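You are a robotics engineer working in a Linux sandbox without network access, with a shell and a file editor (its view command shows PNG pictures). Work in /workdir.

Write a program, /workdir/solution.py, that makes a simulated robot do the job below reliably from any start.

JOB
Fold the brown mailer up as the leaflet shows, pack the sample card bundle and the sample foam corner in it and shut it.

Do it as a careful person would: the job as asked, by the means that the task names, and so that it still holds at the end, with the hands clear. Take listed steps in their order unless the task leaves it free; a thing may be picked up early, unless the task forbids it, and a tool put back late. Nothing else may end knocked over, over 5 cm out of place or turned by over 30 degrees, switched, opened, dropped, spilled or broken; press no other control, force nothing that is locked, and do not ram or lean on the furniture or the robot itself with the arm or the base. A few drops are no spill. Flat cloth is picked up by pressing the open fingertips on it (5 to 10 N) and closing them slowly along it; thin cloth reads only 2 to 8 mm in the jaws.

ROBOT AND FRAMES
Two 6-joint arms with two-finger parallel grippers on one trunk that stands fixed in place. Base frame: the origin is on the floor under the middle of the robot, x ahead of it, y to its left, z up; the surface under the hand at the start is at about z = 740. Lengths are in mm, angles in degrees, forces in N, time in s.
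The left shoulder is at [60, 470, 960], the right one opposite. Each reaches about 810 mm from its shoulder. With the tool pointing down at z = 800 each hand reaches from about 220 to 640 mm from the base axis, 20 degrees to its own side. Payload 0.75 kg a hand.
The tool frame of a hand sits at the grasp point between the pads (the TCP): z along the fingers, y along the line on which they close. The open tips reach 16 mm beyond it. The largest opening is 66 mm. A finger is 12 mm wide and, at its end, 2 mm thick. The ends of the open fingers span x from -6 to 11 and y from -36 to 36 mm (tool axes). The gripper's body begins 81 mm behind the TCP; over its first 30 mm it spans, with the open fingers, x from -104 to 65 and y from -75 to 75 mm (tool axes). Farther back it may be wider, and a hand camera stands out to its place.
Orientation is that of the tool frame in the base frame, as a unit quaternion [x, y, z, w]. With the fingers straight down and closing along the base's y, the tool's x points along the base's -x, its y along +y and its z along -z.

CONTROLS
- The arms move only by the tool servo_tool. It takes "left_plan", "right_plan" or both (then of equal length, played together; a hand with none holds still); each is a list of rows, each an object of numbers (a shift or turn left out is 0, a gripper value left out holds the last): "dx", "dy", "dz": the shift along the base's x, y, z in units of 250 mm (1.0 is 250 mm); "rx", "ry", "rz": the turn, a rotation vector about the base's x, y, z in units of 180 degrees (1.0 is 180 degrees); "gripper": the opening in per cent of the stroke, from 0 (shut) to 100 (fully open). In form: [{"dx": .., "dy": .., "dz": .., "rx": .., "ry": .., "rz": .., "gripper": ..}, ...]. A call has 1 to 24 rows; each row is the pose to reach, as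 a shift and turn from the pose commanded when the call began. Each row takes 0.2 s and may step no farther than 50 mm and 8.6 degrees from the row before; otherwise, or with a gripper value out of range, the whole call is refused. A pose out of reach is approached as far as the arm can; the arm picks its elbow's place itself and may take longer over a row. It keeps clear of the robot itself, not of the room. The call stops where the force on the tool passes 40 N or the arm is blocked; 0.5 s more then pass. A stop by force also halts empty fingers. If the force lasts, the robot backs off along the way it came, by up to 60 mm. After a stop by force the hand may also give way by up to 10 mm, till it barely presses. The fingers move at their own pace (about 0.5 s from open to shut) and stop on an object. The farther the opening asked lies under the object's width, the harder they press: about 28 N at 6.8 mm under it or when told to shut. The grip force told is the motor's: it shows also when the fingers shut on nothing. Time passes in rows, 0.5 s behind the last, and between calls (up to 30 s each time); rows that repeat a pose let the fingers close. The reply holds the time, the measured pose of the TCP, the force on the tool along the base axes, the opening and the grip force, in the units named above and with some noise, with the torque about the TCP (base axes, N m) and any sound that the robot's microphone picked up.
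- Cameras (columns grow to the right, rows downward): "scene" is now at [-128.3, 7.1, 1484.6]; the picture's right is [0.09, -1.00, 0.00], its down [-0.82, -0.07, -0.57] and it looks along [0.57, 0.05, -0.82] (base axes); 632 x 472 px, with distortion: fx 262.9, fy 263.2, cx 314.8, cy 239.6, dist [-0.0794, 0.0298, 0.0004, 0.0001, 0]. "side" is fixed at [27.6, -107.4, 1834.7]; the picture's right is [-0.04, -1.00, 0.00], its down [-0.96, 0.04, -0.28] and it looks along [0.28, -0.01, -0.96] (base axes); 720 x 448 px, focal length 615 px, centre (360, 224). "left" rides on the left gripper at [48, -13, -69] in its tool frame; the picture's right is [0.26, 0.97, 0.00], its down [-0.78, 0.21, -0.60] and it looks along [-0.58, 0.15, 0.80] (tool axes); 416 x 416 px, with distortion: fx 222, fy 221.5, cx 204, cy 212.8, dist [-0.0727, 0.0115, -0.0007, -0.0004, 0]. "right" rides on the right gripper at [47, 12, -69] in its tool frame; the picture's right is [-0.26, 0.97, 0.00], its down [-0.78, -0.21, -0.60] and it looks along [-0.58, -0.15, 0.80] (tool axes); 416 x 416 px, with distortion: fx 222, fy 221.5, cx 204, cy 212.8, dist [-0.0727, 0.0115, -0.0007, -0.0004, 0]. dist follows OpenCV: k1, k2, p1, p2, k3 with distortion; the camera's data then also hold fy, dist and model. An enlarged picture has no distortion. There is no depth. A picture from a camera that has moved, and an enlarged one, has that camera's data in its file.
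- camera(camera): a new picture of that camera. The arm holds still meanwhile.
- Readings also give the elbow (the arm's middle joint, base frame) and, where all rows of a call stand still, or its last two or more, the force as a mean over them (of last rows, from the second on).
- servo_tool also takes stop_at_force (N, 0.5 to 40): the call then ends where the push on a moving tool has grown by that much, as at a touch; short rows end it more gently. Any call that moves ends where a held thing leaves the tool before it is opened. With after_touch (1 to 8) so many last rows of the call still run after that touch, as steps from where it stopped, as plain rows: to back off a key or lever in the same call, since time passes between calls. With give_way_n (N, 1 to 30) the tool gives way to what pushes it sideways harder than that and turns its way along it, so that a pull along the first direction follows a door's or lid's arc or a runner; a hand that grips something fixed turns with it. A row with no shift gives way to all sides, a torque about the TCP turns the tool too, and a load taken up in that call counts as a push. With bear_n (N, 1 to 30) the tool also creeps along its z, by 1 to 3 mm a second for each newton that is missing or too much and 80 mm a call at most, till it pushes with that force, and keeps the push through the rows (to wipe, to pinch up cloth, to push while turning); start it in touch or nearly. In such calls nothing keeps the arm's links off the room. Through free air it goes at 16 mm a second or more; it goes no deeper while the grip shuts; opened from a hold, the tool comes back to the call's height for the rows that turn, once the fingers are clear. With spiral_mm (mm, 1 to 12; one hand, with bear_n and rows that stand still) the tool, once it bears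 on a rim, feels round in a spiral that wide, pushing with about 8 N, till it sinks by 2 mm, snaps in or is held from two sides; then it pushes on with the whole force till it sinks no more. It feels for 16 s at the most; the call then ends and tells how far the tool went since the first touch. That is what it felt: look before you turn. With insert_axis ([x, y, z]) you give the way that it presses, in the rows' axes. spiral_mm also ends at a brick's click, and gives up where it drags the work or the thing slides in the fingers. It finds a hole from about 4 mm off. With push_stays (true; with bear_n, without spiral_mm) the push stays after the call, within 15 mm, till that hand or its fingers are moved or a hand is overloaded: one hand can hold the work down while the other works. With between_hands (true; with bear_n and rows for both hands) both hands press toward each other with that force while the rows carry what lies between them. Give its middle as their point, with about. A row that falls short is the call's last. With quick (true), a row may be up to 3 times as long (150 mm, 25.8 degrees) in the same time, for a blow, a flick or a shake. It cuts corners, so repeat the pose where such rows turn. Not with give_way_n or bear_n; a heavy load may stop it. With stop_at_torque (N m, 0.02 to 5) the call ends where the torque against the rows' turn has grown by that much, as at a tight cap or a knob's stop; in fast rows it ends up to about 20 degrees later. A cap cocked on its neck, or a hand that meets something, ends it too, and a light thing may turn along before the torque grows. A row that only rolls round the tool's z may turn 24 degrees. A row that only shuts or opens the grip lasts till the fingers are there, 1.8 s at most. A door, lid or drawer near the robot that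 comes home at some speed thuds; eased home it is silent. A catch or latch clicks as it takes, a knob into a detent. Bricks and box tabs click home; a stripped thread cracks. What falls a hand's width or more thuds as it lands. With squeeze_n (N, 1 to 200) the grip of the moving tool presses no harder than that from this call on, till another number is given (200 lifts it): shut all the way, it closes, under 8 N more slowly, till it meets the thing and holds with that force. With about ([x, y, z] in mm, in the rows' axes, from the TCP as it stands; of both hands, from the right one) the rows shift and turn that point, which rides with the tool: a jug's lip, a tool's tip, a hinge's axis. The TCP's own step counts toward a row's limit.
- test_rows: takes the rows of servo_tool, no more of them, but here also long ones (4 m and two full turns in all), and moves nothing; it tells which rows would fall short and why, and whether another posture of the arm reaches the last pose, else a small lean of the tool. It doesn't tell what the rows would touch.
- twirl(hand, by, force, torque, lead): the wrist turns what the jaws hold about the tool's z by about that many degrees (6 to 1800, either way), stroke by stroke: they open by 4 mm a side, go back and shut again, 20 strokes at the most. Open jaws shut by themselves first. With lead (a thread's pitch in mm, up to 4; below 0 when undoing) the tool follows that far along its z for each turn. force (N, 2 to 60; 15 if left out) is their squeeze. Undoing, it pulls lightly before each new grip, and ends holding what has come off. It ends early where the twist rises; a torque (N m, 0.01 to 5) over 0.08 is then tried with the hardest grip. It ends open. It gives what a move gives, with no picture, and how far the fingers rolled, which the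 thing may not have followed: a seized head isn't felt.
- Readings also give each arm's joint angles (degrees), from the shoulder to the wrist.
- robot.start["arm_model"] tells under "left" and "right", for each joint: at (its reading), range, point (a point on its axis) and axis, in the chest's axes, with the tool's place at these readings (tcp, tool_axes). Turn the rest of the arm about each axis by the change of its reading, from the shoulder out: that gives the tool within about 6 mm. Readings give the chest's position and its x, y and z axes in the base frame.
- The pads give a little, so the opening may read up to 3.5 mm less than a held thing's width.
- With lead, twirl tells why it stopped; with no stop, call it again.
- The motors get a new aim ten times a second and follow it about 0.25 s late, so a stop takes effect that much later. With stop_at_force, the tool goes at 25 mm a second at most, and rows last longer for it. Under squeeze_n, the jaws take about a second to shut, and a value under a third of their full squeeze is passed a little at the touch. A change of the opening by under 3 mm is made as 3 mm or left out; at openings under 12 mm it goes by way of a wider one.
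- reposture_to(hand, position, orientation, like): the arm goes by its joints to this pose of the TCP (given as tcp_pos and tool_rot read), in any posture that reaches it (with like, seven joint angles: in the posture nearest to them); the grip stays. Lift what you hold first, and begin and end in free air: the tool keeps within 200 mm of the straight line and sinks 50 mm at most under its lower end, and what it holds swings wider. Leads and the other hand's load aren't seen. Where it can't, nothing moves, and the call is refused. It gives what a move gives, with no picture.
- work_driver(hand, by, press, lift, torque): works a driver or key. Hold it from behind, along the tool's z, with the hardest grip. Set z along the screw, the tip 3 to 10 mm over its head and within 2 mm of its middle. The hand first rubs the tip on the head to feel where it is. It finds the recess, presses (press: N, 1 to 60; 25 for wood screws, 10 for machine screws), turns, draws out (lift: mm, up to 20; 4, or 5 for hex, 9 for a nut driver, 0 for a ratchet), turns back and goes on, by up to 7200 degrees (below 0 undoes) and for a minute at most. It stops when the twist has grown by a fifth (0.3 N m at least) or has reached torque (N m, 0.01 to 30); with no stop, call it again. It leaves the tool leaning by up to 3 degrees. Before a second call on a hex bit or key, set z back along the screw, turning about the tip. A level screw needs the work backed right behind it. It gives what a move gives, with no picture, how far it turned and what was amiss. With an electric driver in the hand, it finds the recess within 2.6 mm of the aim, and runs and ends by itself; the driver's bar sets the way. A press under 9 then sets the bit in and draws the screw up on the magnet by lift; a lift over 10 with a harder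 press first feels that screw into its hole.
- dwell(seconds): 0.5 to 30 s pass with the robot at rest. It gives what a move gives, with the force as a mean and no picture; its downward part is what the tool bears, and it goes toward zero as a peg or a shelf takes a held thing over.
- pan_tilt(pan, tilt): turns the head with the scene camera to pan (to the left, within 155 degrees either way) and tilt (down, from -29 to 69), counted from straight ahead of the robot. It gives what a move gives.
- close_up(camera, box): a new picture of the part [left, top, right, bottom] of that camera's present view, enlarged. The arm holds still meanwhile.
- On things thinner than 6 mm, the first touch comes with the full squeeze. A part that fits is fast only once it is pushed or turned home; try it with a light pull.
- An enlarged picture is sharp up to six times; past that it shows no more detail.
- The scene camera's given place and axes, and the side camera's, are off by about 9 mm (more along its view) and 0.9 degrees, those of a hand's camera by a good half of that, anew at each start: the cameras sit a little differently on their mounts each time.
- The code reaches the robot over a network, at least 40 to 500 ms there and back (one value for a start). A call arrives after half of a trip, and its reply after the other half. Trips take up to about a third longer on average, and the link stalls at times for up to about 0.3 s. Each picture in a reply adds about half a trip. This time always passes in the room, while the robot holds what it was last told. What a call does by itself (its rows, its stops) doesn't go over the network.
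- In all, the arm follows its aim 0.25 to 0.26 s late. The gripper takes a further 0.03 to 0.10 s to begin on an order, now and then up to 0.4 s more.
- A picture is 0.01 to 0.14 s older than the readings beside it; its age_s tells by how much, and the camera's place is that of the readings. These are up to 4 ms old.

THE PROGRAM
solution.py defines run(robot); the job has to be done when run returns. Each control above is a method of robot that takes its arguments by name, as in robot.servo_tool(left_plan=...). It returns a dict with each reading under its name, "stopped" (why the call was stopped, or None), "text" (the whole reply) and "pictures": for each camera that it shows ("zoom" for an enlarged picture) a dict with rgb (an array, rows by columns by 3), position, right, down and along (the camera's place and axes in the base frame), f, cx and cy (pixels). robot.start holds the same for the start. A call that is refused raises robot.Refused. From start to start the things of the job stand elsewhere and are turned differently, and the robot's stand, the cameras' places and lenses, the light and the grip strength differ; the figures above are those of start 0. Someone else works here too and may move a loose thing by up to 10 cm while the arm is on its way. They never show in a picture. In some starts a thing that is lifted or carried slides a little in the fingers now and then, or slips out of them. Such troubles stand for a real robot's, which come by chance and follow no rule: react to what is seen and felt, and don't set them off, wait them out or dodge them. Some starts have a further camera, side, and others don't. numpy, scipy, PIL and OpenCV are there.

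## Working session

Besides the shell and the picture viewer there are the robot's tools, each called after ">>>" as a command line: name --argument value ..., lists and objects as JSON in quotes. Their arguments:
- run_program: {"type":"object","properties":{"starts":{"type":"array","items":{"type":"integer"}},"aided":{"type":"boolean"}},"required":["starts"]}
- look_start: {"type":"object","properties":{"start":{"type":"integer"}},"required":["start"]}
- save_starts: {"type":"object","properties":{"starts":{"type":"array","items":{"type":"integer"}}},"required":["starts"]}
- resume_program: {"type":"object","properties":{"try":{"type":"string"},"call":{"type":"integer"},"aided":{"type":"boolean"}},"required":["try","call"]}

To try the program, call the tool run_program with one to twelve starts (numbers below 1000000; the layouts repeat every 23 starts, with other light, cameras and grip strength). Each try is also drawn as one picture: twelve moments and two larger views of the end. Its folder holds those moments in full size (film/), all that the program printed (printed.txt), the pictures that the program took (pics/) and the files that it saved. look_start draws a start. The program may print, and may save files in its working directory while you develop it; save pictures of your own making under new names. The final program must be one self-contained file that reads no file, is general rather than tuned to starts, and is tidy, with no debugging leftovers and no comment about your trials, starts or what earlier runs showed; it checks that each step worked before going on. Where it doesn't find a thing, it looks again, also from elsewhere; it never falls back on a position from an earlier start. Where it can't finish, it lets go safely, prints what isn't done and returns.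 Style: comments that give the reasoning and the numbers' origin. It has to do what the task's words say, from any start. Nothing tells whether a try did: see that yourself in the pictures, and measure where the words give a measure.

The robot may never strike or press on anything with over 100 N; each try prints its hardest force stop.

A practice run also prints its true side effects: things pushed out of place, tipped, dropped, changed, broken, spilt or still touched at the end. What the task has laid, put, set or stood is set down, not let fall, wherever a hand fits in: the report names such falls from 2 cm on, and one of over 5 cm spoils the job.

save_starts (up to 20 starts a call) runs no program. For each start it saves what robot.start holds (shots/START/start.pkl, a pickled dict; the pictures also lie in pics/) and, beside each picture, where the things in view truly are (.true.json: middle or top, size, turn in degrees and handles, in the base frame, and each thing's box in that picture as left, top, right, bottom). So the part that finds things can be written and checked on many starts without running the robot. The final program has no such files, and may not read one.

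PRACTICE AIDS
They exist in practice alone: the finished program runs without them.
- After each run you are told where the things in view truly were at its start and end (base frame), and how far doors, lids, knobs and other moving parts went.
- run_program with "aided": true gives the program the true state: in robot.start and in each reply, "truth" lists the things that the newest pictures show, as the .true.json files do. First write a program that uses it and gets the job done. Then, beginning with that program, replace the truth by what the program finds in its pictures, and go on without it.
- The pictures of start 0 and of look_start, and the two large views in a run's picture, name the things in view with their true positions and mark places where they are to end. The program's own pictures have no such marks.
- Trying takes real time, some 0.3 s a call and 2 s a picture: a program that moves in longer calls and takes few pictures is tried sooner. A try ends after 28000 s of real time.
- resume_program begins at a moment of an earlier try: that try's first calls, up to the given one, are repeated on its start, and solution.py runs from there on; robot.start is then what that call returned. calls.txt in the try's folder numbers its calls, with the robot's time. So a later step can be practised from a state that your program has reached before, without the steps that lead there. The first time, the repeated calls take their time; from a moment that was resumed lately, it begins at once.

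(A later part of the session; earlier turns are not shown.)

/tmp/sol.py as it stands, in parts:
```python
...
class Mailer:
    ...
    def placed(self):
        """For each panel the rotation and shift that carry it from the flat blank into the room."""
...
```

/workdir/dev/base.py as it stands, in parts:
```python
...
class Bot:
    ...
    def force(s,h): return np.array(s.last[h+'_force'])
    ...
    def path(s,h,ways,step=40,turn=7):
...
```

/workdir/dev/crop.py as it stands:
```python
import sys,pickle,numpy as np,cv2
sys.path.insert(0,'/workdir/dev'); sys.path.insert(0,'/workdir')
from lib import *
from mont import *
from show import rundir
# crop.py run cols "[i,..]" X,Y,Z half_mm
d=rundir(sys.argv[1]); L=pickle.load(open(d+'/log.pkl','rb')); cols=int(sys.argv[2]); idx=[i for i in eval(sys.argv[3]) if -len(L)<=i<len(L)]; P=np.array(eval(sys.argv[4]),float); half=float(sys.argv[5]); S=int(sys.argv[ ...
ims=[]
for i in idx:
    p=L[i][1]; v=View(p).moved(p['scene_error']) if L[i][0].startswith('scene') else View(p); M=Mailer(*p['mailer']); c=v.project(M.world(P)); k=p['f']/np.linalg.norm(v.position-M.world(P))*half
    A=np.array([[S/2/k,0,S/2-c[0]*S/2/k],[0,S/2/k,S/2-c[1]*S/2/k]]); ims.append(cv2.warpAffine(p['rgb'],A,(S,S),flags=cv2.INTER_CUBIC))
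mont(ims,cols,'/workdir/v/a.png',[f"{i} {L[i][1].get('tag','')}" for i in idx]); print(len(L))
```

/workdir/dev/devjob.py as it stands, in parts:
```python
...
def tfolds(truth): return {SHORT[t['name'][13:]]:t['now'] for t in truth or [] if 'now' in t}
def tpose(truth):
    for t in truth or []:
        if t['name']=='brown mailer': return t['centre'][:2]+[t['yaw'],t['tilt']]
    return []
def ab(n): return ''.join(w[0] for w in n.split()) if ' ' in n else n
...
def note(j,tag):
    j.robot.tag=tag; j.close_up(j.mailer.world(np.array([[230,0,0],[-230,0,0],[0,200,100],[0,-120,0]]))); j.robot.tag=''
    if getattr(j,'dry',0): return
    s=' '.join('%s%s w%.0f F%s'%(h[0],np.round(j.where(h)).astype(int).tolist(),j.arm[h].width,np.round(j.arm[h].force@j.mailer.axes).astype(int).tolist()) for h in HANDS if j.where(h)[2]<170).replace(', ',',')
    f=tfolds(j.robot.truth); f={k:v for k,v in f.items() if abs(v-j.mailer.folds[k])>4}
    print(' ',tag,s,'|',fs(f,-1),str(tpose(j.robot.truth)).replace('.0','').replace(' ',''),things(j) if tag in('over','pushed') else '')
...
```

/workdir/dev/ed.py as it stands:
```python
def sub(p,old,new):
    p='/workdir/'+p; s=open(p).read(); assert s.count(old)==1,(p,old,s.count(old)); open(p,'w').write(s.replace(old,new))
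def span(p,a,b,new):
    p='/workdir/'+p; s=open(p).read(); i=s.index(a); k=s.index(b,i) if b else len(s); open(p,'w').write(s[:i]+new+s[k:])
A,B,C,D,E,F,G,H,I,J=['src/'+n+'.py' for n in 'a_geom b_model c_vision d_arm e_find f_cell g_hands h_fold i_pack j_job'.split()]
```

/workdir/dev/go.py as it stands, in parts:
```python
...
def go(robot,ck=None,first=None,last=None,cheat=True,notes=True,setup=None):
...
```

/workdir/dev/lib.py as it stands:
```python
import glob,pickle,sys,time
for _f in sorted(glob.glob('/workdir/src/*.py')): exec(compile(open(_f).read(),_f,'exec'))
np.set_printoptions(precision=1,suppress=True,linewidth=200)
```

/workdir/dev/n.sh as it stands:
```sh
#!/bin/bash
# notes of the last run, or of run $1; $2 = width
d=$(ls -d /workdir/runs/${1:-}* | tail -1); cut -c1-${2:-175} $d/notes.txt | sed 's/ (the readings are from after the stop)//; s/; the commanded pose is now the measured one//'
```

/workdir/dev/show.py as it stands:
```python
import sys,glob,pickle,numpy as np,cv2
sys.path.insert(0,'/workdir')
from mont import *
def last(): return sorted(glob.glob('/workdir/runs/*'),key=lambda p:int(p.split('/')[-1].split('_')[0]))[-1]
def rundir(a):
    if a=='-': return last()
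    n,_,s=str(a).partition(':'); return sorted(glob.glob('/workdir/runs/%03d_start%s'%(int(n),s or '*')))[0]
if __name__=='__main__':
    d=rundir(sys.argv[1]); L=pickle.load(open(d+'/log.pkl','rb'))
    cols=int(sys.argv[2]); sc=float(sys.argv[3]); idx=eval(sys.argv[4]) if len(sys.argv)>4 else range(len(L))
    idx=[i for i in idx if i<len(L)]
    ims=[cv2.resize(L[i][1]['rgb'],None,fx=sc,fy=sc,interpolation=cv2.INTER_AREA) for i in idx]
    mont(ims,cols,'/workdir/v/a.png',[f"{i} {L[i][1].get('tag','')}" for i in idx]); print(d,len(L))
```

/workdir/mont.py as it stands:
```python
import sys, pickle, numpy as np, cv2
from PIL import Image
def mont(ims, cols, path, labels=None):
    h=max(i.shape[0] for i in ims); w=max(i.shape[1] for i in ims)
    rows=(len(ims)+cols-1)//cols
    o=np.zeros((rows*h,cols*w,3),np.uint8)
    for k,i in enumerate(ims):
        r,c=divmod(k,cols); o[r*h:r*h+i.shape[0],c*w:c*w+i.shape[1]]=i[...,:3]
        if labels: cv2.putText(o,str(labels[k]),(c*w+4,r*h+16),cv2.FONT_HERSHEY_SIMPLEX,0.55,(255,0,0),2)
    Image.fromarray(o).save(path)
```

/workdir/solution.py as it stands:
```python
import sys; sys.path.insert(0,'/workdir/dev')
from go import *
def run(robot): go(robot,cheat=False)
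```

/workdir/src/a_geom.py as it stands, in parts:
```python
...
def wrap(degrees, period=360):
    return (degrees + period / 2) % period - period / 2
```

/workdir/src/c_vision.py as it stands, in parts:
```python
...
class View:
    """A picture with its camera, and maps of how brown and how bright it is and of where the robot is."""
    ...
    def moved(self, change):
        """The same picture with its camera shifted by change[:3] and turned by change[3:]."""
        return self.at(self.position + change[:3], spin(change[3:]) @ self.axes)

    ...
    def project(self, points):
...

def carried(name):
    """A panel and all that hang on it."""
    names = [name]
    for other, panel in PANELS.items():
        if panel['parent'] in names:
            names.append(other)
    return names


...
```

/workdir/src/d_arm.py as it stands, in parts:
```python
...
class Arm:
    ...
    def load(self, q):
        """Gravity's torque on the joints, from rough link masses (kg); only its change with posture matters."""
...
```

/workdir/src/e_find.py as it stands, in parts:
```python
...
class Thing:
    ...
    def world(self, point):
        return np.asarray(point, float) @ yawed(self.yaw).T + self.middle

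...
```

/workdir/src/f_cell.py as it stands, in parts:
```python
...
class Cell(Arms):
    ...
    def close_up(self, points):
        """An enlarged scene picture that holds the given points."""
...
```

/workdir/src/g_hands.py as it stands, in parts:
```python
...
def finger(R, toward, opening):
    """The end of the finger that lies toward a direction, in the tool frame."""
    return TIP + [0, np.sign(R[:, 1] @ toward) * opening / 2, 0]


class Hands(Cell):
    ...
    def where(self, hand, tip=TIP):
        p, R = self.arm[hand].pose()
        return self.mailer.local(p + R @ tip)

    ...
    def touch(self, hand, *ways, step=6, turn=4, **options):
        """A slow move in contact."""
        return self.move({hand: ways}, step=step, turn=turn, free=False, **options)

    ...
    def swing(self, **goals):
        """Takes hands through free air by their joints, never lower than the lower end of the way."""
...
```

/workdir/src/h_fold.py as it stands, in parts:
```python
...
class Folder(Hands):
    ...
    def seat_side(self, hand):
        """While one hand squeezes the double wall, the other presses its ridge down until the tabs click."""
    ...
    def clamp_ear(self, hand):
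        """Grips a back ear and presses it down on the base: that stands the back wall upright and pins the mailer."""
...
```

```bash
cd /workdir; cat > dev/x1.py <<'EOF'
from go import *
def n2(j,tag,h='right'):
    s=SIDE[h]; j.robot.tag=tag; j.close_up(j.mailer.world(np.array([[s*170,0,0],[s*10,0,0],[s*90,70,70],[s*90,-90,0]]))); j.robot.tag=''
    if getattr(j,'dry',0): return
    t=' '.join('%s%s w%.0f F%s'%(k[0],np.round(j.where(k)).astype(int).tolist(),j.arm[k].width,np.round(j.arm[k].force@j.mailer.axes).astype(int).tolist()) for k in HANDS if j.where(k)[2]<170).replace(', ',',')
    f={ab(k):v for k,v in tfolds(j.robot.truth).items()}; c=h[0]
    print(' ',tag,t,'|',' '.join('%s=%.0f'%(k,f[k]) for k in ('front','back',c+'fe',c+'be',c+'o',c+'t',c+'i') if k in f),str(tpose(j.robot.truth)).replace('.0','').replace(' ',''))
def exp(j):
    j.clamp_ear('left')
    R = aim([-0.2, 0.3, -1], [0, -1, 0])
    j.swing(right=j.way([55, -90, 120], R, 0))
    j.go('right', j.way([55, -88, 48], R)); n2(j,'before')
    j.touch('right', j.way([55, -60, 48], R, push=(0, 3, 0))); n2(j,'nudged')
    j.touch('right', j.way([55, -88, 48], R)); n2(j,'after')
    j.go('right', j.way([70, -90, 130], R))
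    hand='right'; s=1
    def at(u, z, lean, opening, force=0):
        R = aim([-s * np.tan(np.radians(lean)), 0.22, -1], [0, 1, 0])
        return j.way([s * u, 10, z], R, opening, finger(R, [-s, 0, 0], opening), -force * UP)
    j.swing(**{hand: at(200, 170, 1, OPEN)})
    j.go(hand, at(200,76,1,OPEN))
    for p in ((160,85,3,66),(107,92,7,66),(90,88,15,66),(74,81,24,56),(63,74,26,44),(60,62,15,40),(61,51,8,37),(66,46,5,32)):
        j.touch(hand,at(*p),step=5,turn=3); n2(j,str(p[0]))
    j.touch(hand, at(74, 45, 2, 24), at(80, 46, 0, 17), at(86, 47, 0, 6, 2),*[at(89, 47, 0, 0, 5)] * 3, step=5, turn=3); n2(j,'89')
    if j.arm[hand].width<17: j.seat_side(hand)
def run_exp(robot,ck):
    def setup(j): j.steps=lambda:[('x','',lambda:exp(j))]
    go(robot,ck,'x','x',False,True,setup)
EOF
printf "import sys; sys.path.insert(0,'/workdir/dev')\nfrom x1 import *\ndef run(robot): run_exp(robot,'106_start5:384')\n" > solution.py
```

```text
(no output)
```

>>> resume_program --try "106_start5" --call 384 --aided true

```text
start 5: the program ran to its end; ended at 765 s after 36 calls; force stops 0; side effects: sample box left dust is still touched; sample box left back ear is still touched; sample box right side is still touched; sample box right roll is still touched; sample box right inner is still touched; picture: runs/107_start5/film.png
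truly, at the start (base frame, mm): brown mailer middle [347.0, -48.0, 741.0], turned -77.0 degrees; sample card bundle middle [448.0, 329.0, 748.0], turned -13.0 degrees; brown mailer inside top [351.0, -47.0, 743.0], turned -77.0 degrees; sample foam corner middle [416.0, -348.0, 748.0], turned -65.0 degrees; brown mailer right wall top middle [382.0, -204.0, 741.0], turned to 0.0 degrees (shut 90.0, open 0.0); brown mailer right outer wall middle [375.0, -170.0, 741.0], turned to -0.0 degrees (shut 90.0, open 0.0); brown mailer right inner wall middle [390.0, -237.0, 741.0], turned to 0.0 degrees (shut 90.0, open 0.0); brown mailer right back ear middle [457.0, -141.0, 741.0], turned to 0.0 degrees (shut 90.0, open 0.0); brown mailer right front ear middle [288.0, -179.0, 741.0], turned to -0.0 degrees (shut 90.0, open 0.0); brown mailer left wall top middle [313.0, 108.0, 741.0], turned to 0.0 degrees (shut 90.0, open 0.0); brown mailer right lid wing middle [541.0, -112.0, 741.0], turned to 0.0 degrees (shut 90.0, open 0.0); brown mailer left inner wall middle [305.0, 142.0, 741.0], turned to 0.0 degrees (shut 90.0, open 0.0); brown mailer back wall middle [433.0, -29.0, 741.0], turned to -0.0 degrees (shut 90.0, open 0.0); brown mailer left outer wall middle [320.0, 74.0, 741.0], turned to -0.0 degrees (shut 90.0, open 0.0); brown mailer left back ear middle [407.0, 83.0, 741.0], turned to 0.0 degrees (shut 90.0, open 0.0); brown mailer front wall middle [262.0, -67.0, 741.0], turned to 0.0 degrees (shut 90.0, open 0.0)
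truly, at the end (base frame, mm): brown mailer middle [384.0, 15.0, 741.0], turned -92.0 degrees; sample card bundle middle [405.0, 431.0, 748.0], turned -30.0 degrees; brown mailer inside top [388.0, 15.0, 743.0], turned -92.0 degrees; sample foam corner middle [416.0, -348.0, 748.0], turned -65.0 degrees; brown mailer left back ear middle [419.0, 104.0, 772.0], turned to 89.9 degrees (shut 90.0, open 0.0); brown mailer right wall top middle [381.0, -80.0, 808.0], turned to -1.5 degrees (shut 90.0, open 0.0); brown mailer right inner wall middle [382.0, -51.0, 800.0], turned to 114.0 degrees (shut 90.0, open 0.0); brown mailer right outer wall middle [381.0, -79.0, 773.0], turned to 88.7 degrees (shut 90.0, open 0.0); brown mailer right back ear middle [412.0, -76.0, 772.0], turned to 89.4 degrees (shut 90.0, open 0.0); brown mailer left outer wall middle [389.0, 140.0, 742.0], turned to 0.0 degrees (shut 90.0, open 0.0); brown mailer right front ear middle [337.0, -71.0, 779.0], turned to 94.8 degrees (shut 90.0, open 0.0); brown mailer left front ear middle [343.0, 106.0, 779.0], turned to 91.7 degrees (shut 90.0, open 0.0); brown mailer right lid wing middle [445.0, -93.0, 859.0], turned to -0.2 degrees (shut 90.0, open 0.0); brown mailer left wall top middle [390.0, 175.0, 742.0], turned to 0.2 degrees (shut 90.0, open 0.0); brown mailer left lid wing middle [448.0, 117.0, 860.0], turned to 11.5 degrees (shut 90.0, open 0.0); brown mailer back wall middle [441.0, 13.0, 773.0], turned to 89.6 degrees (shut 90.0, open 0.0)
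truly, parts that move: brown mailer right wall top turns from 90 (shut) to 0 (open) degrees: 0 at the start, -1.5 to 11.1 on the way, -1.5 at the end; brown mailer right outer wall turns from 90 (shut) to 0 (open) degrees: -0 at the start, -0 to 90.4 on the way, 88.7 at the end; brown mailer right inner wall turns from 90 (shut) to 0 (open) degrees: 0 at the start, 0 to 114 on the way, 114 at the end; brown mailer right back ear turns from 90 (shut) to 0 (open) degrees: 0 at the start, -3.7 to 154.8 on the way, 89.4 at the end; brown mailer right front ear turns from 90 (shut) to 0 (open) degrees: -0 at the start, -75.5 to 172 on the way, 94.8 at the end; brown mailer left wall top turns from 90 (shut) to 0 (open) degrees: 0 at the start, -1 to 0.2 on the way, 0.2 at the end; brown mailer right lid wing turns from 90 (shut) to 0 (open) degrees: 0 at the start, -0.2 to 0 on the way, -0.2 at the end; brown mailer left inner wall turns from 90 (shut) to 0 (open) degrees: 0 at the start, 0 to 55.1 on the way, 20.9 at the end
```

```bash
cd /workdir; dev/n.sh 107 220; python3 dev/crop.py 107 4 "range(2,14)" "(70,-20,40)" 100 330
```

```text
  gripped l[-91,50,38] w2 F[0,1,4] | flap=0 front=68 lbe=90 [387,13,-92,0] 
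  clamped l[-91,21,23] w3 F[-3,-3,16] | back=87 flap=0 front=68 lbe=90 lw=14 lid=-4 [382,13,-92,0] 
  before l[-93,21,21] w2 F[-2,1,13] r[53,-89,57] w0 F[6,-6,16] | front=66 back=88 rfe=92 rbe=80 ro=27 [383,14,-92,0]
  nudged l[-94,23,20] w2 F[-1,2,12] r[50,-60,63] w0 F[16,-13,21] | front=92 back=89 rfe=92 rbe=80 ro=24 rt=1 [384,15,-92,0]
  after l[-94,22,20] w2 F[-3,-1,16] r[51,-86,58] w0 F[2,-1,3] | front=68 back=89 rfe=92 rbe=80 ro=24 [384,15,-92,0]
  160 l[-94,22,20] w2 F[-1,0,13] r[194,11,84] w65 F[3,-2,3] | back=89 rbe=80 ro=21 rt=11 ri=57 [384,15,-92,0]
  107 l[-93,22,20] w2 F[-1,0,14] r[141,12,90] w65 F[2,-1,1] | back=89 rfe=92 rbe=86 ro=48 rt=10 ri=71 [384,15,-92,0]
  90 l[-93,22,20] w2 F[-2,0,13] r[121,12,81] w66 F[0,0,2] | back=89 rfe=92 rbe=87 ro=57 rt=11 ri=78 [384,15,-92,0]
  74 l[-93,22,20] w2 F[-1,2,13] r[100,12,70] w55 F[0,0,2] | back=89 rfe=92 rbe=87 ro=66 rt=11 ri=86 [384,15,-92,0]
  63 l[-93,22,20] w2 F[-1,0,14] r[83,12,66] w44 F[3,-2,2] | back=89 rfe=92 rbe=89 ro=79 rt=9 ri=87 [384,15,-92,0]
  60 l[-93,22,20] w2 F[-1,0,13] r[80,12,59] w40 F[3,-1,2] | back=89 rfe=92 rbe=89 ro=84 rt=10 ri=100 [384,15,-92,0]
  61 l[-93,22,20] w2 F[-1,0,12] r[73,13,58] w38 F[2,-2,8] | back=90 rfe=105 rbe=90 ro=90 rt=8 ri=101 [384,15,-92,0]
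  66 l[-93,22,20] w2 F[-1,2,10] r[73,12,58] w36 F[3,-3,12] | back=90 rfe=103 rbe=90 ro=90 rt=5 ri=105 [384,15,-92,0]
  89 l[-93,22,20] w2 F[-1,2,13] r[75,13,60] w35 F[-5,4,15] | back=90 rfe=96 rbe=89 ro=89 rt=-2 ri=114 [384,15,-92,0]
CK x 420
14
```

View /workdir/v/a.png

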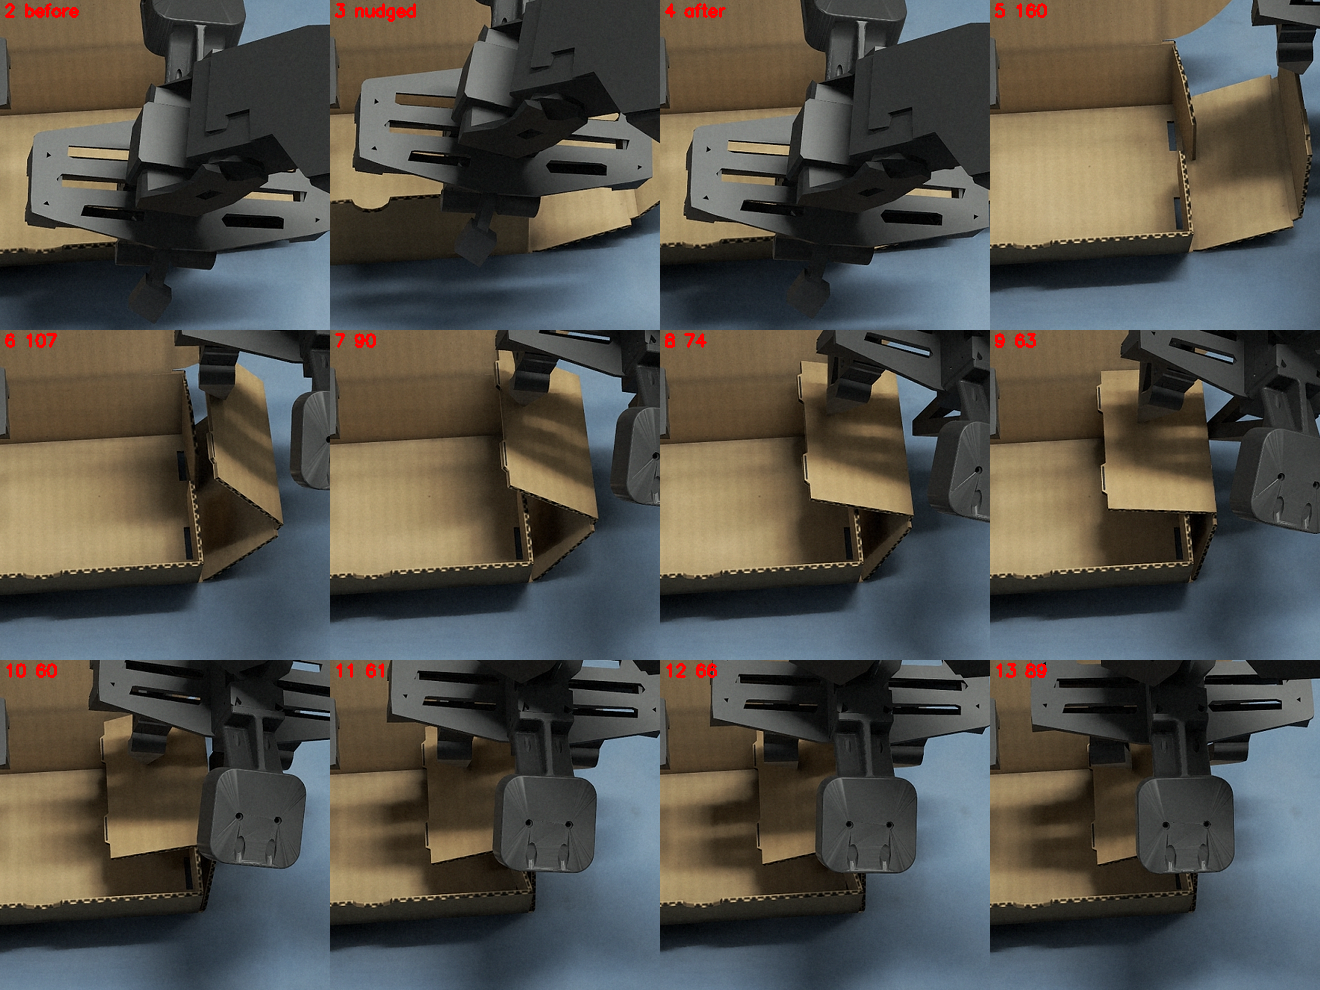

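```bash
cd /workdir; cat src/e_find.py; cat src/i_pack.py
```

```text
# ---------------------------------------------------------------- finding things
TABLE_TINT = -0.082                  # how brown the table is; the board is 0.14 and grey is 0


def table_map(view, image, xs, ys, height=0.0):
    """An image of the view laid out on a level plane: rows follow xs, columns follow ys."""
    grid = np.stack([*np.meshgrid(xs, ys, indexing='ij'), np.full((len(xs), len(ys)), height)], -1)
    pixels = view.project(grid)
    return sample(image, pixels) * (view.inside(pixels) if image.ndim == 2 else view.inside(pixels)[..., None])


def search_mailer(view, guess, turns, reach):
    """Coarse place of the mailer: its silhouette is slid and turned over a map of brown (+1) and not brown (-1)."""
    cell, half = 4.0, 100
    count = int(reach / cell) + half
    xs, ys = (middle + cell * np.arange(-count, count + 1) for middle in (guess.x, guess.y))
    evidence = np.clip((view.brown - 0.06) / 0.05, -1, 1) * (1 - view.robot)
    evidence = table_map(view, evidence.astype(np.float32), xs, ys)
    evidence[xs < 215] = 0                           # the robot's deck hides the near part
    best = (-np.inf, None)
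    for turn in turns:
        shape = np.zeros((2 * half + 1, 2 * half + 1), np.uint8)
        for name, (R, t) in Mailer(guess.x, guess.y, guess.yaw + turn, guess.folds).placed().items():
            rays = PANELS[name]['outline'] @ R[:, :2].T + t - view.position
            corners = (view.position - rays * view.position[2] / rays[:, 2:])[:, :2] - [guess.x, guess.y]
            cv2.fillPoly(shape, [np.round(corners[:, ::-1] / cell + half).astype(np.int32)], 1)
        # A rim of the opposite sign keeps the shape from settling inside something larger, such as the door.
        shape = 2.0 * shape - cv2.dilate(shape, np.ones((9, 9), np.uint8))
        _, score, _, (column, row) = cv2.minMaxLoc(cv2.matchTemplate(evidence, shape.astype(np.float32), cv2.TM_CCORR))
        if score > best[0]:
            best = (score, Mailer(xs[row + half], ys[column + half], wrap(guess.yaw + turn), guess.folds))
    return best[1]


def white_balance(view):
    """Gains for red, green and blue that take out a camera's colour cast, judged by the blue table top."""
    tint = np.percentile(table_map(view, view.brown, np.arange(250, 550, 5), np.arange(-350, 350, 5)), 25)
    change = (TABLE_TINT - tint) / 0.57              # red and blue make up 0.57 of brown's denominator
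    return 1 + change, 1, 1 - change


def hull_of(mask, least):
    """Convex outline, as rows and columns, of those patches of a map that have at least so many cells."""
    patches = cv2.findContours(cv2.morphologyEx(mask.astype(np.uint8), cv2.MORPH_OPEN, np.ones((3, 3), np.uint8)),
                               cv2.RETR_EXTERNAL, cv2.CHAIN_APPROX_SIMPLE)[0]
    patches = [patch for patch in patches if cv2.contourArea(patch) > least]
    return cv2.convexHull(np.vstack(patches))[:, 0, ::-1].copy() if patches else np.zeros((1, 2), np.int32)


def depth_in(outline, points):
    """How far each point lies inside a polygon (below zero: outside)."""
    outline = np.asarray(outline, np.float32)
    return np.array([cv2.pointPolygonTest(outline, (float(x), float(y)), True) for x, y in np.atleast_2d(points)[:, :2]])


# The gripper's rail, its two cameras, the wrist and the roots of the fingers as boxes (least and greatest x, y, z) in the tool frame.
HAND_BOXES = np.array([[(-25, -77, -110), (25, 77, -81)], [(30, -30, -105), (68, 30, -62)],
                       [(-104, -23, -150), (-25, 23, -95)], [(-30, -30, -220), (30, 30, -110)],
                       [(-18, -20, -81), (23, 20, -30)]], float)
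HAND_CORNERS = np.array([(x, y, z) for box in HAND_BOXES for x in box[:, 0] for y in box[:, 1] for z in box[:, 2]])


def off_hand(way, points):
    """Least distance of some points from the body of a hand."""
    local = ((points - way.p) @ way.R)[:, None]
    return np.linalg.norm(np.maximum(HAND_BOXES[:, 0] - local, local - HAND_BOXES[:, 1]).clip(0), axis=2).min()


class Room:
    """The table top and the leaflet that stands on it, as outlines from above."""

    def __init__(self, view, blank):
        cell, origin = 5.0, np.array([180.0, -800.0])
        xs, ys = origin[0] + cell * np.arange(160), origin[1] + cell * np.arange(320)
        brown, robot = table_map(view, view.brown, xs, ys), table_map(view, view.robot, xs, ys)
        blue = brown < 0.55 * TABLE_TINT
        table = cv2.boxPoints(cv2.minAreaRect(hull_of(blue, 400)))
        bare = cv2.fillConvexPoly(np.zeros(blue.shape, np.uint8), np.int32(table[:, ::-1]), 1)
        for name, (R, t) in blank.placed().items():
            corners = ((PANELS[name]['outline'] @ R[:, :2].T + t)[:, :2] - origin) / cell
            cv2.fillPoly(bare, [np.int32(corners[:, ::-1].round())], 0)
        # The leaflet is what covers the table without being blue or brown and is larger than the foam corner.
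        white = (cv2.erode(bare, np.ones((9, 9))) > 0) & (np.abs(brown - 0.035) < 0.06) & (robot < 0.5) & (xs > 250)[:, None]
        self.table, self.leaflet = origin + cell * table, origin + cell * hull_of(white, 250)

    def off_leaflet(self, points):
        """Distance of points from the leaflet, which leans back by a fifth of its height."""
        points = np.atleast_2d(points)
        away = points[:, :2] / np.linalg.norm(points[:, :2], axis=1, keepdims=True)
        return -depth_in(self.leaflet, points[:, :2] - 0.2 * points[:, 2:] * away).max()

    def clearance(self, way):
        """How far a hand stays from the leaflet and from the robot's deck (edge at x = 185, top at z = 93)."""
        corners = way.p + HAND_CORNERS @ way.R.T
        return min(self.off_leaflet(corners), (corners - [185, 0, 93])[:, ::2].max(1).min())


THICK = 17.0                         # height of both things to be packed
BLUE, CARD, WHITE = (85, 110, 140), (170, 135, 90), (215, 215, 210)


def block(x0, x1, y0, y1):
    return np.array([(x0, y0), (x1, y0), (x1, y1), (x0, y1)], float)


# Each thing from above, as coloured blocks in mm.
LOOKS = {'card bundle': [(block(-25, 25, -45, 45), (160, 110, 55)), (block(-26.5, 26.5, 12.3, 30.5), WHITE),
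                         (block(-26.5, 26.5, -18.2, 0), WHITE)],
         'foam corner': [(block(-35, 35, -35, -11), WHITE), (block(-35, -11, -35, 35), WHITE)]}


class Thing:
    """One of the things to be packed, where it lies, and how well the picture matched it (1 at best)."""

    def __init__(self, name, x, y, yaw, match=1.0):
        self.name, self.middle, self.yaw, self.match = name, np.array([x, y, 0.0]), yaw, match

    def world(self, point):
        return np.asarray(point, float) @ yawed(self.yaw).T + self.middle

    def corners(self):
        flat = np.vstack([corners for corners, _ in LOOKS[self.name]])
        return self.world(np.c_[flat, np.zeros(len(flat))])


def match_thing(view, name, near, reach, cell, yaws, top, ground):
    """Slides and turns a drawing of the thing over a map of the plane of its top face."""
    half = int(62 / cell)
    xs, ys = (near[k] + cell * np.arange(-int(reach[k] / cell) - half, int(reach[k] / cell) + half + 1) for k in (0, 1))
    colours = cv2.GaussianBlur(view.rgb, (0, 0), max(0.3, 0.4 * cell * view.data['f'] / np.linalg.norm(view.position - [*near[:2], top])))
    image = table_map(view, colours, xs, ys, top)
    seen = table_map(view, 1 - view.robot, xs, ys, top) > 0.5
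    if seen.mean() < 0.2:
        return Thing(name, *near[:2], 0, 0.0)
    image[~seen] = np.median(image[seen], 0)
    foot = (view.position - near)[:2] * THICK / (view.position[2] - top + THICK)     # where the sides show
    best = Thing(name, *near[:2], 0, 0.0)
    for yaw in yaws:
        drawing = np.full((2 * half + 1, 2 * half + 1, 3), ground, np.uint8)
        for shade, shifts in ((0.55, (0 * foot, foot)), (1, (0 * foot,))):
            for corners, colour in LOOKS[name]:
                points = np.vstack([corners @ yawed(yaw)[:2, :2].T + shift for shift in shifts]) / cell + half
                hull = cv2.convexHull(np.round(16 * points[:, ::-1]).astype(np.int32))
                cv2.fillConvexPoly(drawing, hull, [shade * c for c in colour], cv2.LINE_AA, 4)
        scores = cv2.matchTemplate(image, cv2.GaussianBlur(drawing.astype(np.float32), (0, 0), 0.8), cv2.TM_CCOEFF_NORMED)
        _, score, _, (column, row) = cv2.minMaxLoc(np.nan_to_num(scores))
        if score > best.match:
            best = Thing(name, xs[row + half], ys[column + half], yaw, score)
    return best


def find_thing(view, name, near, reach, top=THICK, ground=BLUE):
    thing = match_thing(view, name, near, reach, 3, range(0, 360, 8), top, ground)
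    return match_thing(view, name, thing.middle, (9, 9), 1, thing.yaw + np.arange(-9, 9.1, 1.5), top, ground)


def finger_corner(side, width):
    """The corner of a finger end that stands out farthest in the hand's picture, in the tool frame."""
    return np.array([6.5, side * (width / 2 + 0.9), 17.3])


def find_finger_corner(view, guess, side):
    """The outermost point of the black finger near the expected pixel."""
    (x, y), half = np.round(guess).astype(int), 36
    patch = cv2.resize(view.bright[y - half:y + half, x - half:x + half], None, fx=4, fy=4)
    dark = (patch < 0.45 * np.percentile(patch, [5, 75]).sum()).astype(np.uint8)
    count, labels, stats, _ = cv2.connectedComponentsWithStats(dark)
    if count < 2:
        return guess
    rows, columns = np.nonzero(labels == 1 + stats[1:, cv2.CC_STAT_AREA].argmax())
    i = (-rows - side * 0.5 * columns).argmax()
    return (np.array([columns[i], rows[i]]) + 0.5) / 4 - 0.5 + [x - half, y - half]




# ---------------------------------------------------------------- packing
class Grip:
    """A way to take a thing and lay it in the box: the spot gripped, in the thing's own frame, and where it goes."""

    def __init__(self, spot, place, turn):
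        self.spot, self.place, self.turn = np.array([*spot, 0.0]), place, turn

    def axes(self, lean):
        """In the box the fingers close along X, and the hand leans forward to keep its camera off the lid."""
        return yawed(-self.turn) @ aim([0, lean, -1], [0, 1, 0])


LEAN = 0.28
# For each thing: the hand, the width gripped, the squeeze in N (foam dents easily) and the two grips that fit the box.
PACKING = {'card bundle': ('left', 52, 14, [Grip((0, 0), (-24, 0), 0), Grip((0, 0), (-24, 0), 180)]),
           'foam corner': ('right', 24, 7, [Grip((-23, 10), (39, -8), 0), Grip((10, -23), (39, 6), -90)])}
SURE = 0.66                          # a picture of the thing matches better than this; anything else matches worse
LIKELY = 0.45                        # enough close by, where the fingers hide a part and nothing else is in question


class Packer(Folder):
    def find(self, name):
        """Looks over the whole table, then closely at the best match; the arms stand aside for a second look."""
        for aside in (0, 1):
            view = self.close_up(np.array([[x, y, 0] for x in (220, 700) for y in (-520, 520)]))
            thing = find_thing(view, name, np.array([450, 0, 0]), (230, 540))
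            view = self.close_up(thing.middle + [[-90, -90, 0], [90, 90, 0], [-90, 90, 0], [90, -90, 0]])
            thing = find_thing(view, name, thing.middle, (21, 21))
            if thing.match > SURE:
                return thing
            self.swing(**{hand: Way(REST[hand] + [-40, -130 * SIDE[hand], 60], DOWN) for hand in HANDS})
        self.rest(*HANDS)
        return None

    def grip_way(self, thing, grip, lean, lift, opening=None, push=(0, 0, 0)):
        R = yawed(thing.yaw) @ grip.axes(lean)
        return Way(thing.world(grip.spot) + (4 + lift) * UP - R @ TIP, R, opening, push)

    def haul(self, thing, goal, grip, lean, lift):
        """The easiest level way from one place of a thing to another, turning either way round: margin and poses."""
        hand, turn, options = PACKING[thing.name][0], wrap(goal.yaw - thing.yaw), []
        for turn in (turn, turn - 360 * np.sign(turn)):
            for delay in (1, 2.5):
                count = int(max(abs(turn) / 8, np.linalg.norm(goal.middle - thing.middle) / 30, 2))
                ways = [self.grip_way(Thing(thing.name, *(thing.middle + part * (goal.middle - thing.middle))[:2],
                                            thing.yaw + turn * part ** delay), grip, lean, lift) for part in np.linspace(0, 1, count + 1)]
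                options.append((self.comfort(hand, [self.grip_way(thing, grip, lean, 0)] + ways) - abs(turn) / 60 - delay / 2, ways))
        return max(options, key=lambda option: option[0])

    def holds(self, name):
        hand, width = PACKING[name][:2]
        return 0.4 * width < self.arm[hand].width < width + 5

    def pick(self, thing, grip, lean):
        """Takes a thing off the table after a last look from the hand; False if it has gone or is not in the jaws."""
        hand, width, squeeze, _ = PACKING[thing.name]
        opening = min(OPEN, width + 22)
        above = Grip((0, 0), grip.place, grip.turn)      # from over its middle, no finger hides the thing
        self.swing(**{hand: self.grip_way(thing, above, lean, 130, OPEN)})
        self.go(hand, self.grip_way(thing, above, lean, 60))
        seen = find_thing(self.hand_view(hand), thing.name, thing.middle, (30, 30))
        turn = wrap(seen.yaw - thing.yaw, 180 if thing.name == 'card bundle' else 360)
        self.say('pick', thing.name, seen.middle - thing.middle, turn, seen.match)
        if seen.match < LIKELY or np.linalg.norm(seen.middle - thing.middle) > 20 or abs(turn) > 15:
            return False
        thing.middle, thing.yaw = seen.middle, thing.yaw + turn
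        self.go(hand, self.grip_way(thing, grip, lean, 40))
        self.settle(hand, self.grip_way(thing, grip, lean, 22, opening), 1.2)
        self.touch(hand, self.grip_way(thing, grip, lean, 0))
        self.touch(hand, self.grip_way(thing, grip, lean, 0, 0), squeeze_n=squeeze)
        self.say('gripped', self.arm[hand].width, self.where(hand))
        return self.holds(thing.name)

    def carry(self, name, ways, step=25):
        """Takes a thing along; False if it has left the jaws or has met something. A little sliding does no harm."""
        hand = PACKING[name][0]
        for _ in range(3):
            arrived = self.go(hand, *ways, step=step, free=False, carrying=True)
            if arrived or not self.holds(name) or 'left the tool' not in self.reply['stopped']:
                return arrived and self.holds(name)
            ways = ways[np.argmin([np.linalg.norm(way.p - self.arm[hand].pose()[0]) for way in ways]):]
        return False

    def set_down(self, thing, grip, lean, opening):
        """Lowers what the hand holds onto the table or the box's floor and opens; False if it did not get there."""
        hand = PACKING[thing.name][0]
        self.carry(thing.name, [self.grip_way(thing, grip, lean, 2, push=-2 * UP)], 9)
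        self.say('down', self.arm[hand].width, self.where(hand))
        if self.where(hand)[2] > 14:
            return False
        self.shift(hand, 0 * UP, opening, free=False)
        self.shift(hand, 25 * UP, free=False, step=9, squeeze_n=200)
        return True

    def lift_off(self, hand):
        """Straight up from whatever the hand did, sideways out from before the lid, and to rest."""
        if self.where(hand)[2] < 100:
            self.shift(hand, 0 * UP, OPEN, free=False, squeeze_n=200)
            self.shift(hand, (115 - self.where(hand)[2]) * UP, free=False, step=20)
        if abs(self.where(hand)[0]) < 200:
            self.shift(hand, [0, min(-50 - self.where(hand)[1], 0), 10])
            self.shift(hand, [SIDE[hand] * 240 - self.where(hand)[0], 0, 0])
        self.rest(hand)

    def park(self, thing, spots):
        """Lays a thing down on the handiest of some free spots, turned so that it is easy to take again."""
        hand, _, _, grips = PACKING[thing.name]
        options = []
        for lean in (LEAN, 0.6, -0.3):
            for grip in grips:
                for spot in spots:
                    # The hand's camera points forward and outward, 60 degrees from where it points in the box.
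                    goal = Thing(thing.name, *spot, grip.turn - 90 - 60 * SIDE[hand])
                    margin, ways = self.haul(thing, goal, grip, lean, 14)
                    options.append((min(margin, 10) - 2 * (lean != LEAN), ways, goal, grip, lean))
        margin, ways, goal, grip, lean = max(options, key=lambda option: option[0])
        self.say('park', thing.name, margin, goal.middle, lean)
        if margin < -12:
            raise Failed(f'the {thing.name} is out of reach')
        if self.pick(thing, grip, lean):
            if self.carry(thing.name, self.haul(thing, goal, grip, lean, 14)[1]):
                self.set_down(goal, grip, lean, OPEN)
        self.lift_off(hand)

    def in_box(self, name, place, turn):
        return Thing(name, *self.mailer.world([*place, 0])[:2], self.mailer.yaw + turn)

    def ways_into_box(self, thing, grip):
        """Low over the table to the side of the box, so that a slip is no fall, and only then up and over the wall."""
        hand = PACKING[thing.name][0]
        goal = self.in_box(thing.name, grip.place, grip.turn)
        beside = self.in_box(thing.name, (SIDE[hand] * 285, -8), grip.turn)
        margin, ways = self.haul(thing, beside, grip, LEAN, 14)
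        near = self.in_box(thing.name, (SIDE[hand] * 160, -8), grip.turn)
        # A lid wing that is folded in stands over the side wall, so the way leads round in front of it.
        detour = [(SIDE[hand] * X, -50) for X in (128, 45) if self.mailer.folds[f'{hand} wing'] > 15]
        high = [near] + [self.in_box(thing.name, place, grip.turn) for place in detour] + [goal]
        return margin, ways, [self.grip_way(near, grip, LEAN, 14)] + [self.grip_way(t, grip, LEAN, 78) for t in high], goal

    def load(self, thing):
        """One attempt to lay a thing in the box; True if it was let go there."""
        hand, width, _, grips = PACKING[thing.name]
        margin, grip = max(((self.ways_into_box(thing, grip)[0], grip) for grip in grips), key=lambda option: option[0])
        self.say('load', thing.name, margin)
        if margin < -5:
            self.park(thing, self.free_spots(thing, self.mailer.world([[x, y, 0] for x in (-230, 0, 230) for y in (-60, 60)])))
            return False
        if self.pick(thing, grip, LEAN) and self.carry(thing.name, self.ways_into_box(thing, grip)[1]):
            self.look()
            _, low, high, goal = self.ways_into_box(thing, grip)
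            if self.carry(thing.name, low[-1:] + high):
                self.note('over')
                if self.set_down(goal, grip, LEAN, width + 8):
                    self.shift(hand, 75 * UP, step=20)
                    return True
            if self.holds(thing.name):
                # Something is in the way: back to the table, so that nothing falls.
                self.shift(hand, max(90 - self.where(hand)[2], 0) * UP, free=False)
                self.carry(thing.name, high[-2::-1] + low[-1:])
        self.lift_off(hand)
        return False

    def inspect(self, hand, name):
        """Looks into the box with a hand's camera."""
        R = aim([0, LEAN, -1], [0, 1, 0])
        if abs(self.where(hand)[0]) > 100:
            self.swing(**{hand: self.way([SIDE[hand] * 230, -50, 115], R, OPEN)})
            self.go(hand, self.way([SIDE[hand] * 20, -50, 115], R))
        self.go(hand, self.way([SIDE[hand] * 20, -12, 105], R, OPEN))
        return find_thing(self.hand_view(hand), name, self.mailer.world([0, 0, 0]), (66, 66), THICK + BOARD, CARD)

    def make_room(self, bundle):
        """Pushes the bundle to the left; the open fingers could not put it that near the wall."""
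        X, Y, _ = self.mailer.local(bundle.middle)

        def at(x, z):
            return self.way([x, np.clip(Y, -8, 3), z], aim([0, LEAN, -1], [0, 1, 0]), 0)

        self.go('left', at(X + 42, 100), at(X + 42, 30))
        self.touch('left', at(X + 42, 9), at(-16, 9))
        self.note('pushed')
        self.touch('left', at(-8, 12))
        self.go('left', at(-8, 110))

    def is_inside(self, thing):
        return thing.match > LIKELY and (np.abs(self.mailer.local(thing.corners())[:, :2]) < [92, 62]).all()

    def free_spots(self, thing, keep_off):
        """The nearest few spots on the thing's side of the table that are clear of some points and of the leaflet."""
        s = -SIDE[PACKING[thing.name][0]]
        spots = np.array([(x, s * y, 0) for x in range(290, 600, 40) for y in range(200, 520, 40)], float)
        room = np.array([min(np.linalg.norm((keep_off - spot)[:, :2], axis=1).min() - 105, self.room.off_leaflet(spot) - 120,
                             depth_in(self.room.table, spot)[0] - 65, 0) for spot in spots])
        cost = np.linalg.norm(spots - thing.middle, axis=1) + np.linalg.norm(spots - [380, s * 400, 0], axis=1) - 10 * room
        return spots[np.argsort(cost)[:4], :2]

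    def put_aside(self, name, keep_off):
        """Moves a thing if it lies within 40 mm of where the mailer will be; on a crowded table less must do."""
        for gap in (40, 8, 8, 8, 8, 8):
            thing = self.find(name)
            if thing is None:
                raise Failed(f'the {name} was not found')
            if np.linalg.norm((keep_off[:, None] - thing.corners())[..., :2], axis=2).min() > gap:
                return
            self.park(thing, self.free_spots(thing, keep_off))
        raise Failed(f'the {name} could not be put out of the way')

    def pack(self, name):
        """Gets a thing into the box and returns it as seen there."""
        hand = PACKING[name][0]
        for _ in range(7):
            self.look()
            thing = self.find(name)
            if thing and not self.is_inside(thing):
                if not self.load(thing):
                    continue
            thing = self.inspect(hand, name)
            self.say('inspected', self.mailer.local(thing.middle), wrap(thing.yaw - self.mailer.yaw), thing.match)
            if self.is_inside(thing):
                return thing
            self.lift_off(hand)
        raise Failed(f'the {name} is not in the box')
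```

```bash
cd /workdir; cat dev/t41.py; cd dev; python3 - <<'EOF'
from ed import *
span(C,'def carried(name):','def carried(name):','''def misfit(view, mailer):
    """The area in cm^2, within 45 mm of the mailer's silhouette, where picture and model clearly disagree."""
    scale = view.scale(mailer)
    shape = np.zeros(view.brown.shape, np.uint8)
    for name, (R, t) in mailer.placed().items():
        cv2.fillPoly(shape, [np.int32(view.project(PANELS[name]['outline'] @ R[:, :2].T + t).round())], 1)
    outside, inside = (cv2.distanceTransform(mask, cv2.DIST_L2, 3) / scale for mask in (1 - shape, shape))
    wrong = ((outside > 5) & (outside < 45) & (view.brown > 0.09)) | ((inside > 5) & (view.brown < 0.5 * TABLE_TINT))
    return (wrong & (view.robot < 0.1)).sum() / (10 * scale) ** 2


''')
EOF
cd ..; cat > dev/t50.py <<'EOF'
import sys; sys.path.insert(0,'/workdir/dev')
from devjob import *
from show import rundir
for r in sys.argv[1:]:
    L=pickle.load(open(rundir(r)+'/log.pkl','rb'))
    for i,(c,p) in enumerate(L[:-1]):
        if p['tag'].startswith('look') and c=='scene_zoom' and not (L[i+1][1]['tag']==p['tag'] and L[i+1][1]['n']==p['n']+1 and 0):
            ck=rundir(r)+'/ck_%d.pkl'%p['n']
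            if not os.path.exists(ck): continue
            m=pickle.load(open(ck,'rb'))['job']['mailer']; v=View(p,p.get('gains',(1,1,1))).moved(p['scene_error'])
            f=tfolds(p['truth']); tp=tpose(p['truth'])
            print(r,i,p['n'],p['tag'][:22].ljust(22),'misfit %.1f'%misfit(v,m),'(%+.0f %+.0f %+.0f)'%(m.x-tp[0],m.y-tp[1],wrap(m.yaw-tp[2])),' '.join('%s=%.0f/%.0f'%(ab(k),m.folds[k],f[k]) for k in f if abs(f[k]-m.folds[k])>9))
EOF
python3 dev/t50.py 099 100 101 102 106
```

```text
from devjob import *
# replay the logged looks
runs=sys.argv[1:]
for run in runs:
    L=pickle.load(open(glob.glob('/workdir/runs/%s*/log.pkl'%run)[0],'rb'))
    j=object.__new__(Job); out=[]
    for i,(k,p) in enumerate(L):
        if not p['tag'].startswith('look') or 'zoom' not in k or not p.get('guess'): continue
        v=View(p).moved(p['scene_error']); j.overview=v; j.close_up=lambda *a:v; j.scene=lambda:v
        j.mailer=Mailer(*p['mailer']); meas=[m for m in p['tag'][5:].split(',') if m]
        Cell.look.__globals__['_look'](j,p['guess'][3],meas); m=j.mailer; tp=tpose(p['truth']); f=tfolds(p['truth'])
        if tp: out.append('%d(%+.0f %+.0f %+.0f)%s'%(p['n'],m.x-tp[0],m.y-tp[1],wrap(m.yaw-tp[2]),''.join('%s%.0f/%.0f'%(ab(k),m.folds[k],f.get(k,np.nan)) for k in meas)))
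    print(run,*out)
099 0 143 look:front             misfit 0.8 (+5 +1 +0) 
099 6 172 look:back              misfit 0.2 (+5 +0 +0) 
099 7 182 look:                  misfit 6.4 (+5 +0 +0) 
099 8 192 look:                  misfit 17.8 (+4 +1 -1) 
099 9 208 look:left inner        misfit 18.7 (+5 +0 +0) 
099 10 221 look:right inner       misfit 20.5 (+5 +0 -1) 
099 11 238 look:right inner       misfit 21.2 (+6 +0 +0) 
099 13 259 look:front             misfit 22.0 (+5 +0 +0) 
099 17 287 look:front             misfit 22.7 (+5 +1 -0) 
099 21 305 look:left front ear    misfit 23.4 (+5 +1 -0) 
099 25 323 look:right front ear   misfit 21.9 (+5 +1 -0) 
099 26 333 look:                  misfit 22.2 (+5 +0 -0) 
099 27 343 look:                  misfit 22.7 (+5 +1 -0) 
099 31 363 look:right back ear    misfit 22.5 (+5 +1 -0) 
100 0 394 look:                  misfit 21.0 (+5 +1 -0) 
100 1 404 look:                  misfit 19.5 (+5 +1 -0) 
100 6 426 look:right outer,back  misfit 36.3 (+5 +1 -0) 
100 15 474 look:right outer       misfit 137.7 (+5 +2 -0) rt=90/39 ri=90/71
100 16 475 look:right outer       misfit 93.3 (+4 +0 -0) 
100 27 519 look:right outer       misfit 85.0 (+5 +3 -0) 
100 28 520 look:right outer       misfit 78.0 (+5 +3 -0) 
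100 29 530 look:                  misfit 100.0 (+5 +8 +0) ro=41/51
100 32 542 look:                  misfit 138.0 (+4 +5 +0) 
100 35 554 look:                  misfit 105.7 (+4 +6 +1) back=89/55
100 38 566 look:                  misfit 103.4 (+4 +7 +0) ro=41/50 back=87/54
100 41 578 look:                  misfit 102.5 (+4 +6 +0) ro=41/50 back=87/52
101 7 471 look:right outer       misfit 20.7 (+5 +0 -0) rt=90/80 ri=90/100
101 8 478 look:                  misfit 17.5 (+5 -1 +0) 
101 9 488 look:                  misfit 19.7 (+5 -1 +0) 
101 19 537 look:left outer        misfit 37.5 (+5 -2 +0) lw=21/76 lt=90/79 li=90/100
102 0 545 look:left wing         misfit 20.8 (+4 -1 +0) 
102 1 555 look:                  misfit 19.9 (+4 -1 +1) 
102 2 556 look:                  misfit 19.8 (+4 -1 +1) 
102 9 584 look:                  misfit 20.5 (+4 -1 +1) 
102 13 593 look:                  misfit 20.3 (+4 -1 +1) 
102 19 616 look:                  misfit 20.7 (+4 -1 +1) 
102 22 644 look:right wing        misfit 0.4 (+4 -2 +1) 
102 27 691 look:flap              misfit 3.9 (+5 -2 +1) 
102 28 701 look:                  misfit 1.1 (+4 -2 +1) 
102 35 745 look:lid               misfit 0.0 (+5 -3 +0) rw=104/95
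102 42 773 look:lid               misfit 0.0 (+4 -3 +0) rw=104/95
106 33 75 look:                  misfit 1.0 (+3 +0 +0) 
106 36 88 look:                  misfit 1.2 (+1 -0 +1) 
106 37 99 look:                  misfit 1.2 (+1 +0 +1) 
106 38 118 look:front             misfit 1.2 (+1 -0 +1) 
106 39 134 look:front             misfit 1.3 (+1 -0 +1) 
106 40 157 look:left wing         misfit 1.3 (+0 +1 +1) 
106 47 187 look:back              misfit 0.7 (+1 +0 +0) 
106 48 197 look:                  misfit 5.9 (+2 +0 +1) 
106 49 207 look:                  misfit 12.0 (+2 +1 +1) 
106 50 221 look:left inner        misfit 11.1 (+2 +1 +1) 
106 51 235 look:right inner       misfit 11.4 (+3 +1 +1) 
106 56 260 look:front             misfit 10.8 (+2 +0 +1) 
106 61 279 look:left front ear    misfit 10.8 (+2 +1 +1) 
106 66 298 look:right front ear   misfit 10.7 (+2 +1 +1) 
106 67 308 look:                  misfit 2.1 (+3 +0 +1) 
106 72 329 look:right back ear    misfit 2.2 (+2 +1 +1) 
106 77 351 look:left back ear     misfit 3.1 (+2 +0 +1) 
106 78 361 look:                  misfit 11.2 (+2 +1 +1) 
106 84 383 look:right outer       misfit 9.8 (+2 +1 +1) 
106 85 384 look:back              misfit 9.1 (+2 +1 +1) 
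106 98 440 look:right outer,right misfit 123.9 (+18 -1 +8) ri=17/64 ro=87/53 rbe=90/80
106 100 448 look:                  misfit 110.5 (+16 -1 +7) ri=90/64 rt=90/1 ro=90/50 rbe=90/80
106 117 512 look:left outer,left w misfit 171.9 (+63 -4 -1) li=90/57 lt=90/8 ri=90/64 rt=90/1 lo=104/57 ro=90/41 rbe=90/80
106 119 520 look:                  misfit 139.8 (+54 -3 -1) li=90/58 lt=90/8 ri=90/64 rt=90/1 lo=90/57 ro=90/41 rbe=90/80
106 122 532 look:                  misfit 90.7 (+41 -5 -1) li=90/60 ri=90/60 lt=90/7 rt=90/1 lo=90/19 lbe=90/69 ro=90/24 rbe=90/80
106 123 533 look:                  misfit 125.9 (+41 +4 -1) li=90/60 ri=90/60 lt=90/7 rt=90/1 lo=90/19 lbe=90/69 ro=90/24 rbe=90/80
106 127 546 look:                  misfit 126.8 (+39 -5 -0) li=90/60 lt=90/7 lo=90/19 lbe=90/69 ri=90/60 back=93/52 front=90/70 lid=-25/3 rt=90/1
```

```bash
cd /workdir; cat > dev/t51.py <<'EOF'
import sys; sys.path.insert(0,'/workdir/dev')
from devjob import *
from show import rundir
from mont import *
ims=[];tags=[]
for r,i in eval(sys.argv[1]):
    L=pickle.load(open(rundir(r)+'/log.pkl','rb')); c,p=L[i]
    m=pickle.load(open(rundir(r)+'/ck_%d.pkl'%p['n'],'rb'))['job']['mailer']; view=View(p,p.get('gains',(1,1,1))).moved(p['scene_error'])
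    scale = view.scale(m); shape = np.zeros(view.brown.shape, np.uint8)
    for name, (R, t) in m.placed().items(): cv2.fillPoly(shape, [np.int32(view.project(PANELS[name]['outline'] @ R[:, :2].T + t).round())], 1)
    outside, inside = (cv2.distanceTransform(mask, cv2.DIST_L2, 3) / scale for mask in (1 - shape, shape))
    wrong = (((outside > 5) & (outside < 45) & (view.brown > 0.09)) | ((inside > 5) & (view.brown < 0.5 * TABLE_TINT)))& (view.robot < 0.1)
    im=p['rgb'].copy(); im[wrong]=(255,0,255); cv2.drawContours(im,cv2.findContours(shape,cv2.RETR_LIST,cv2.CHAIN_APPROX_NONE)[0],-1,(0,255,0),1)
    ims.append(cv2.resize(im,(632,472),interpolation=cv2.INTER_AREA)); tags.append('%s %d'%(r,i))
mont(ims,2,'/workdir/v/a.png',tags)
EOF
python3 dev/t51.py "[('101',8),('100',16),('106',85),('106',98)]"
```

```text
(no output)
```

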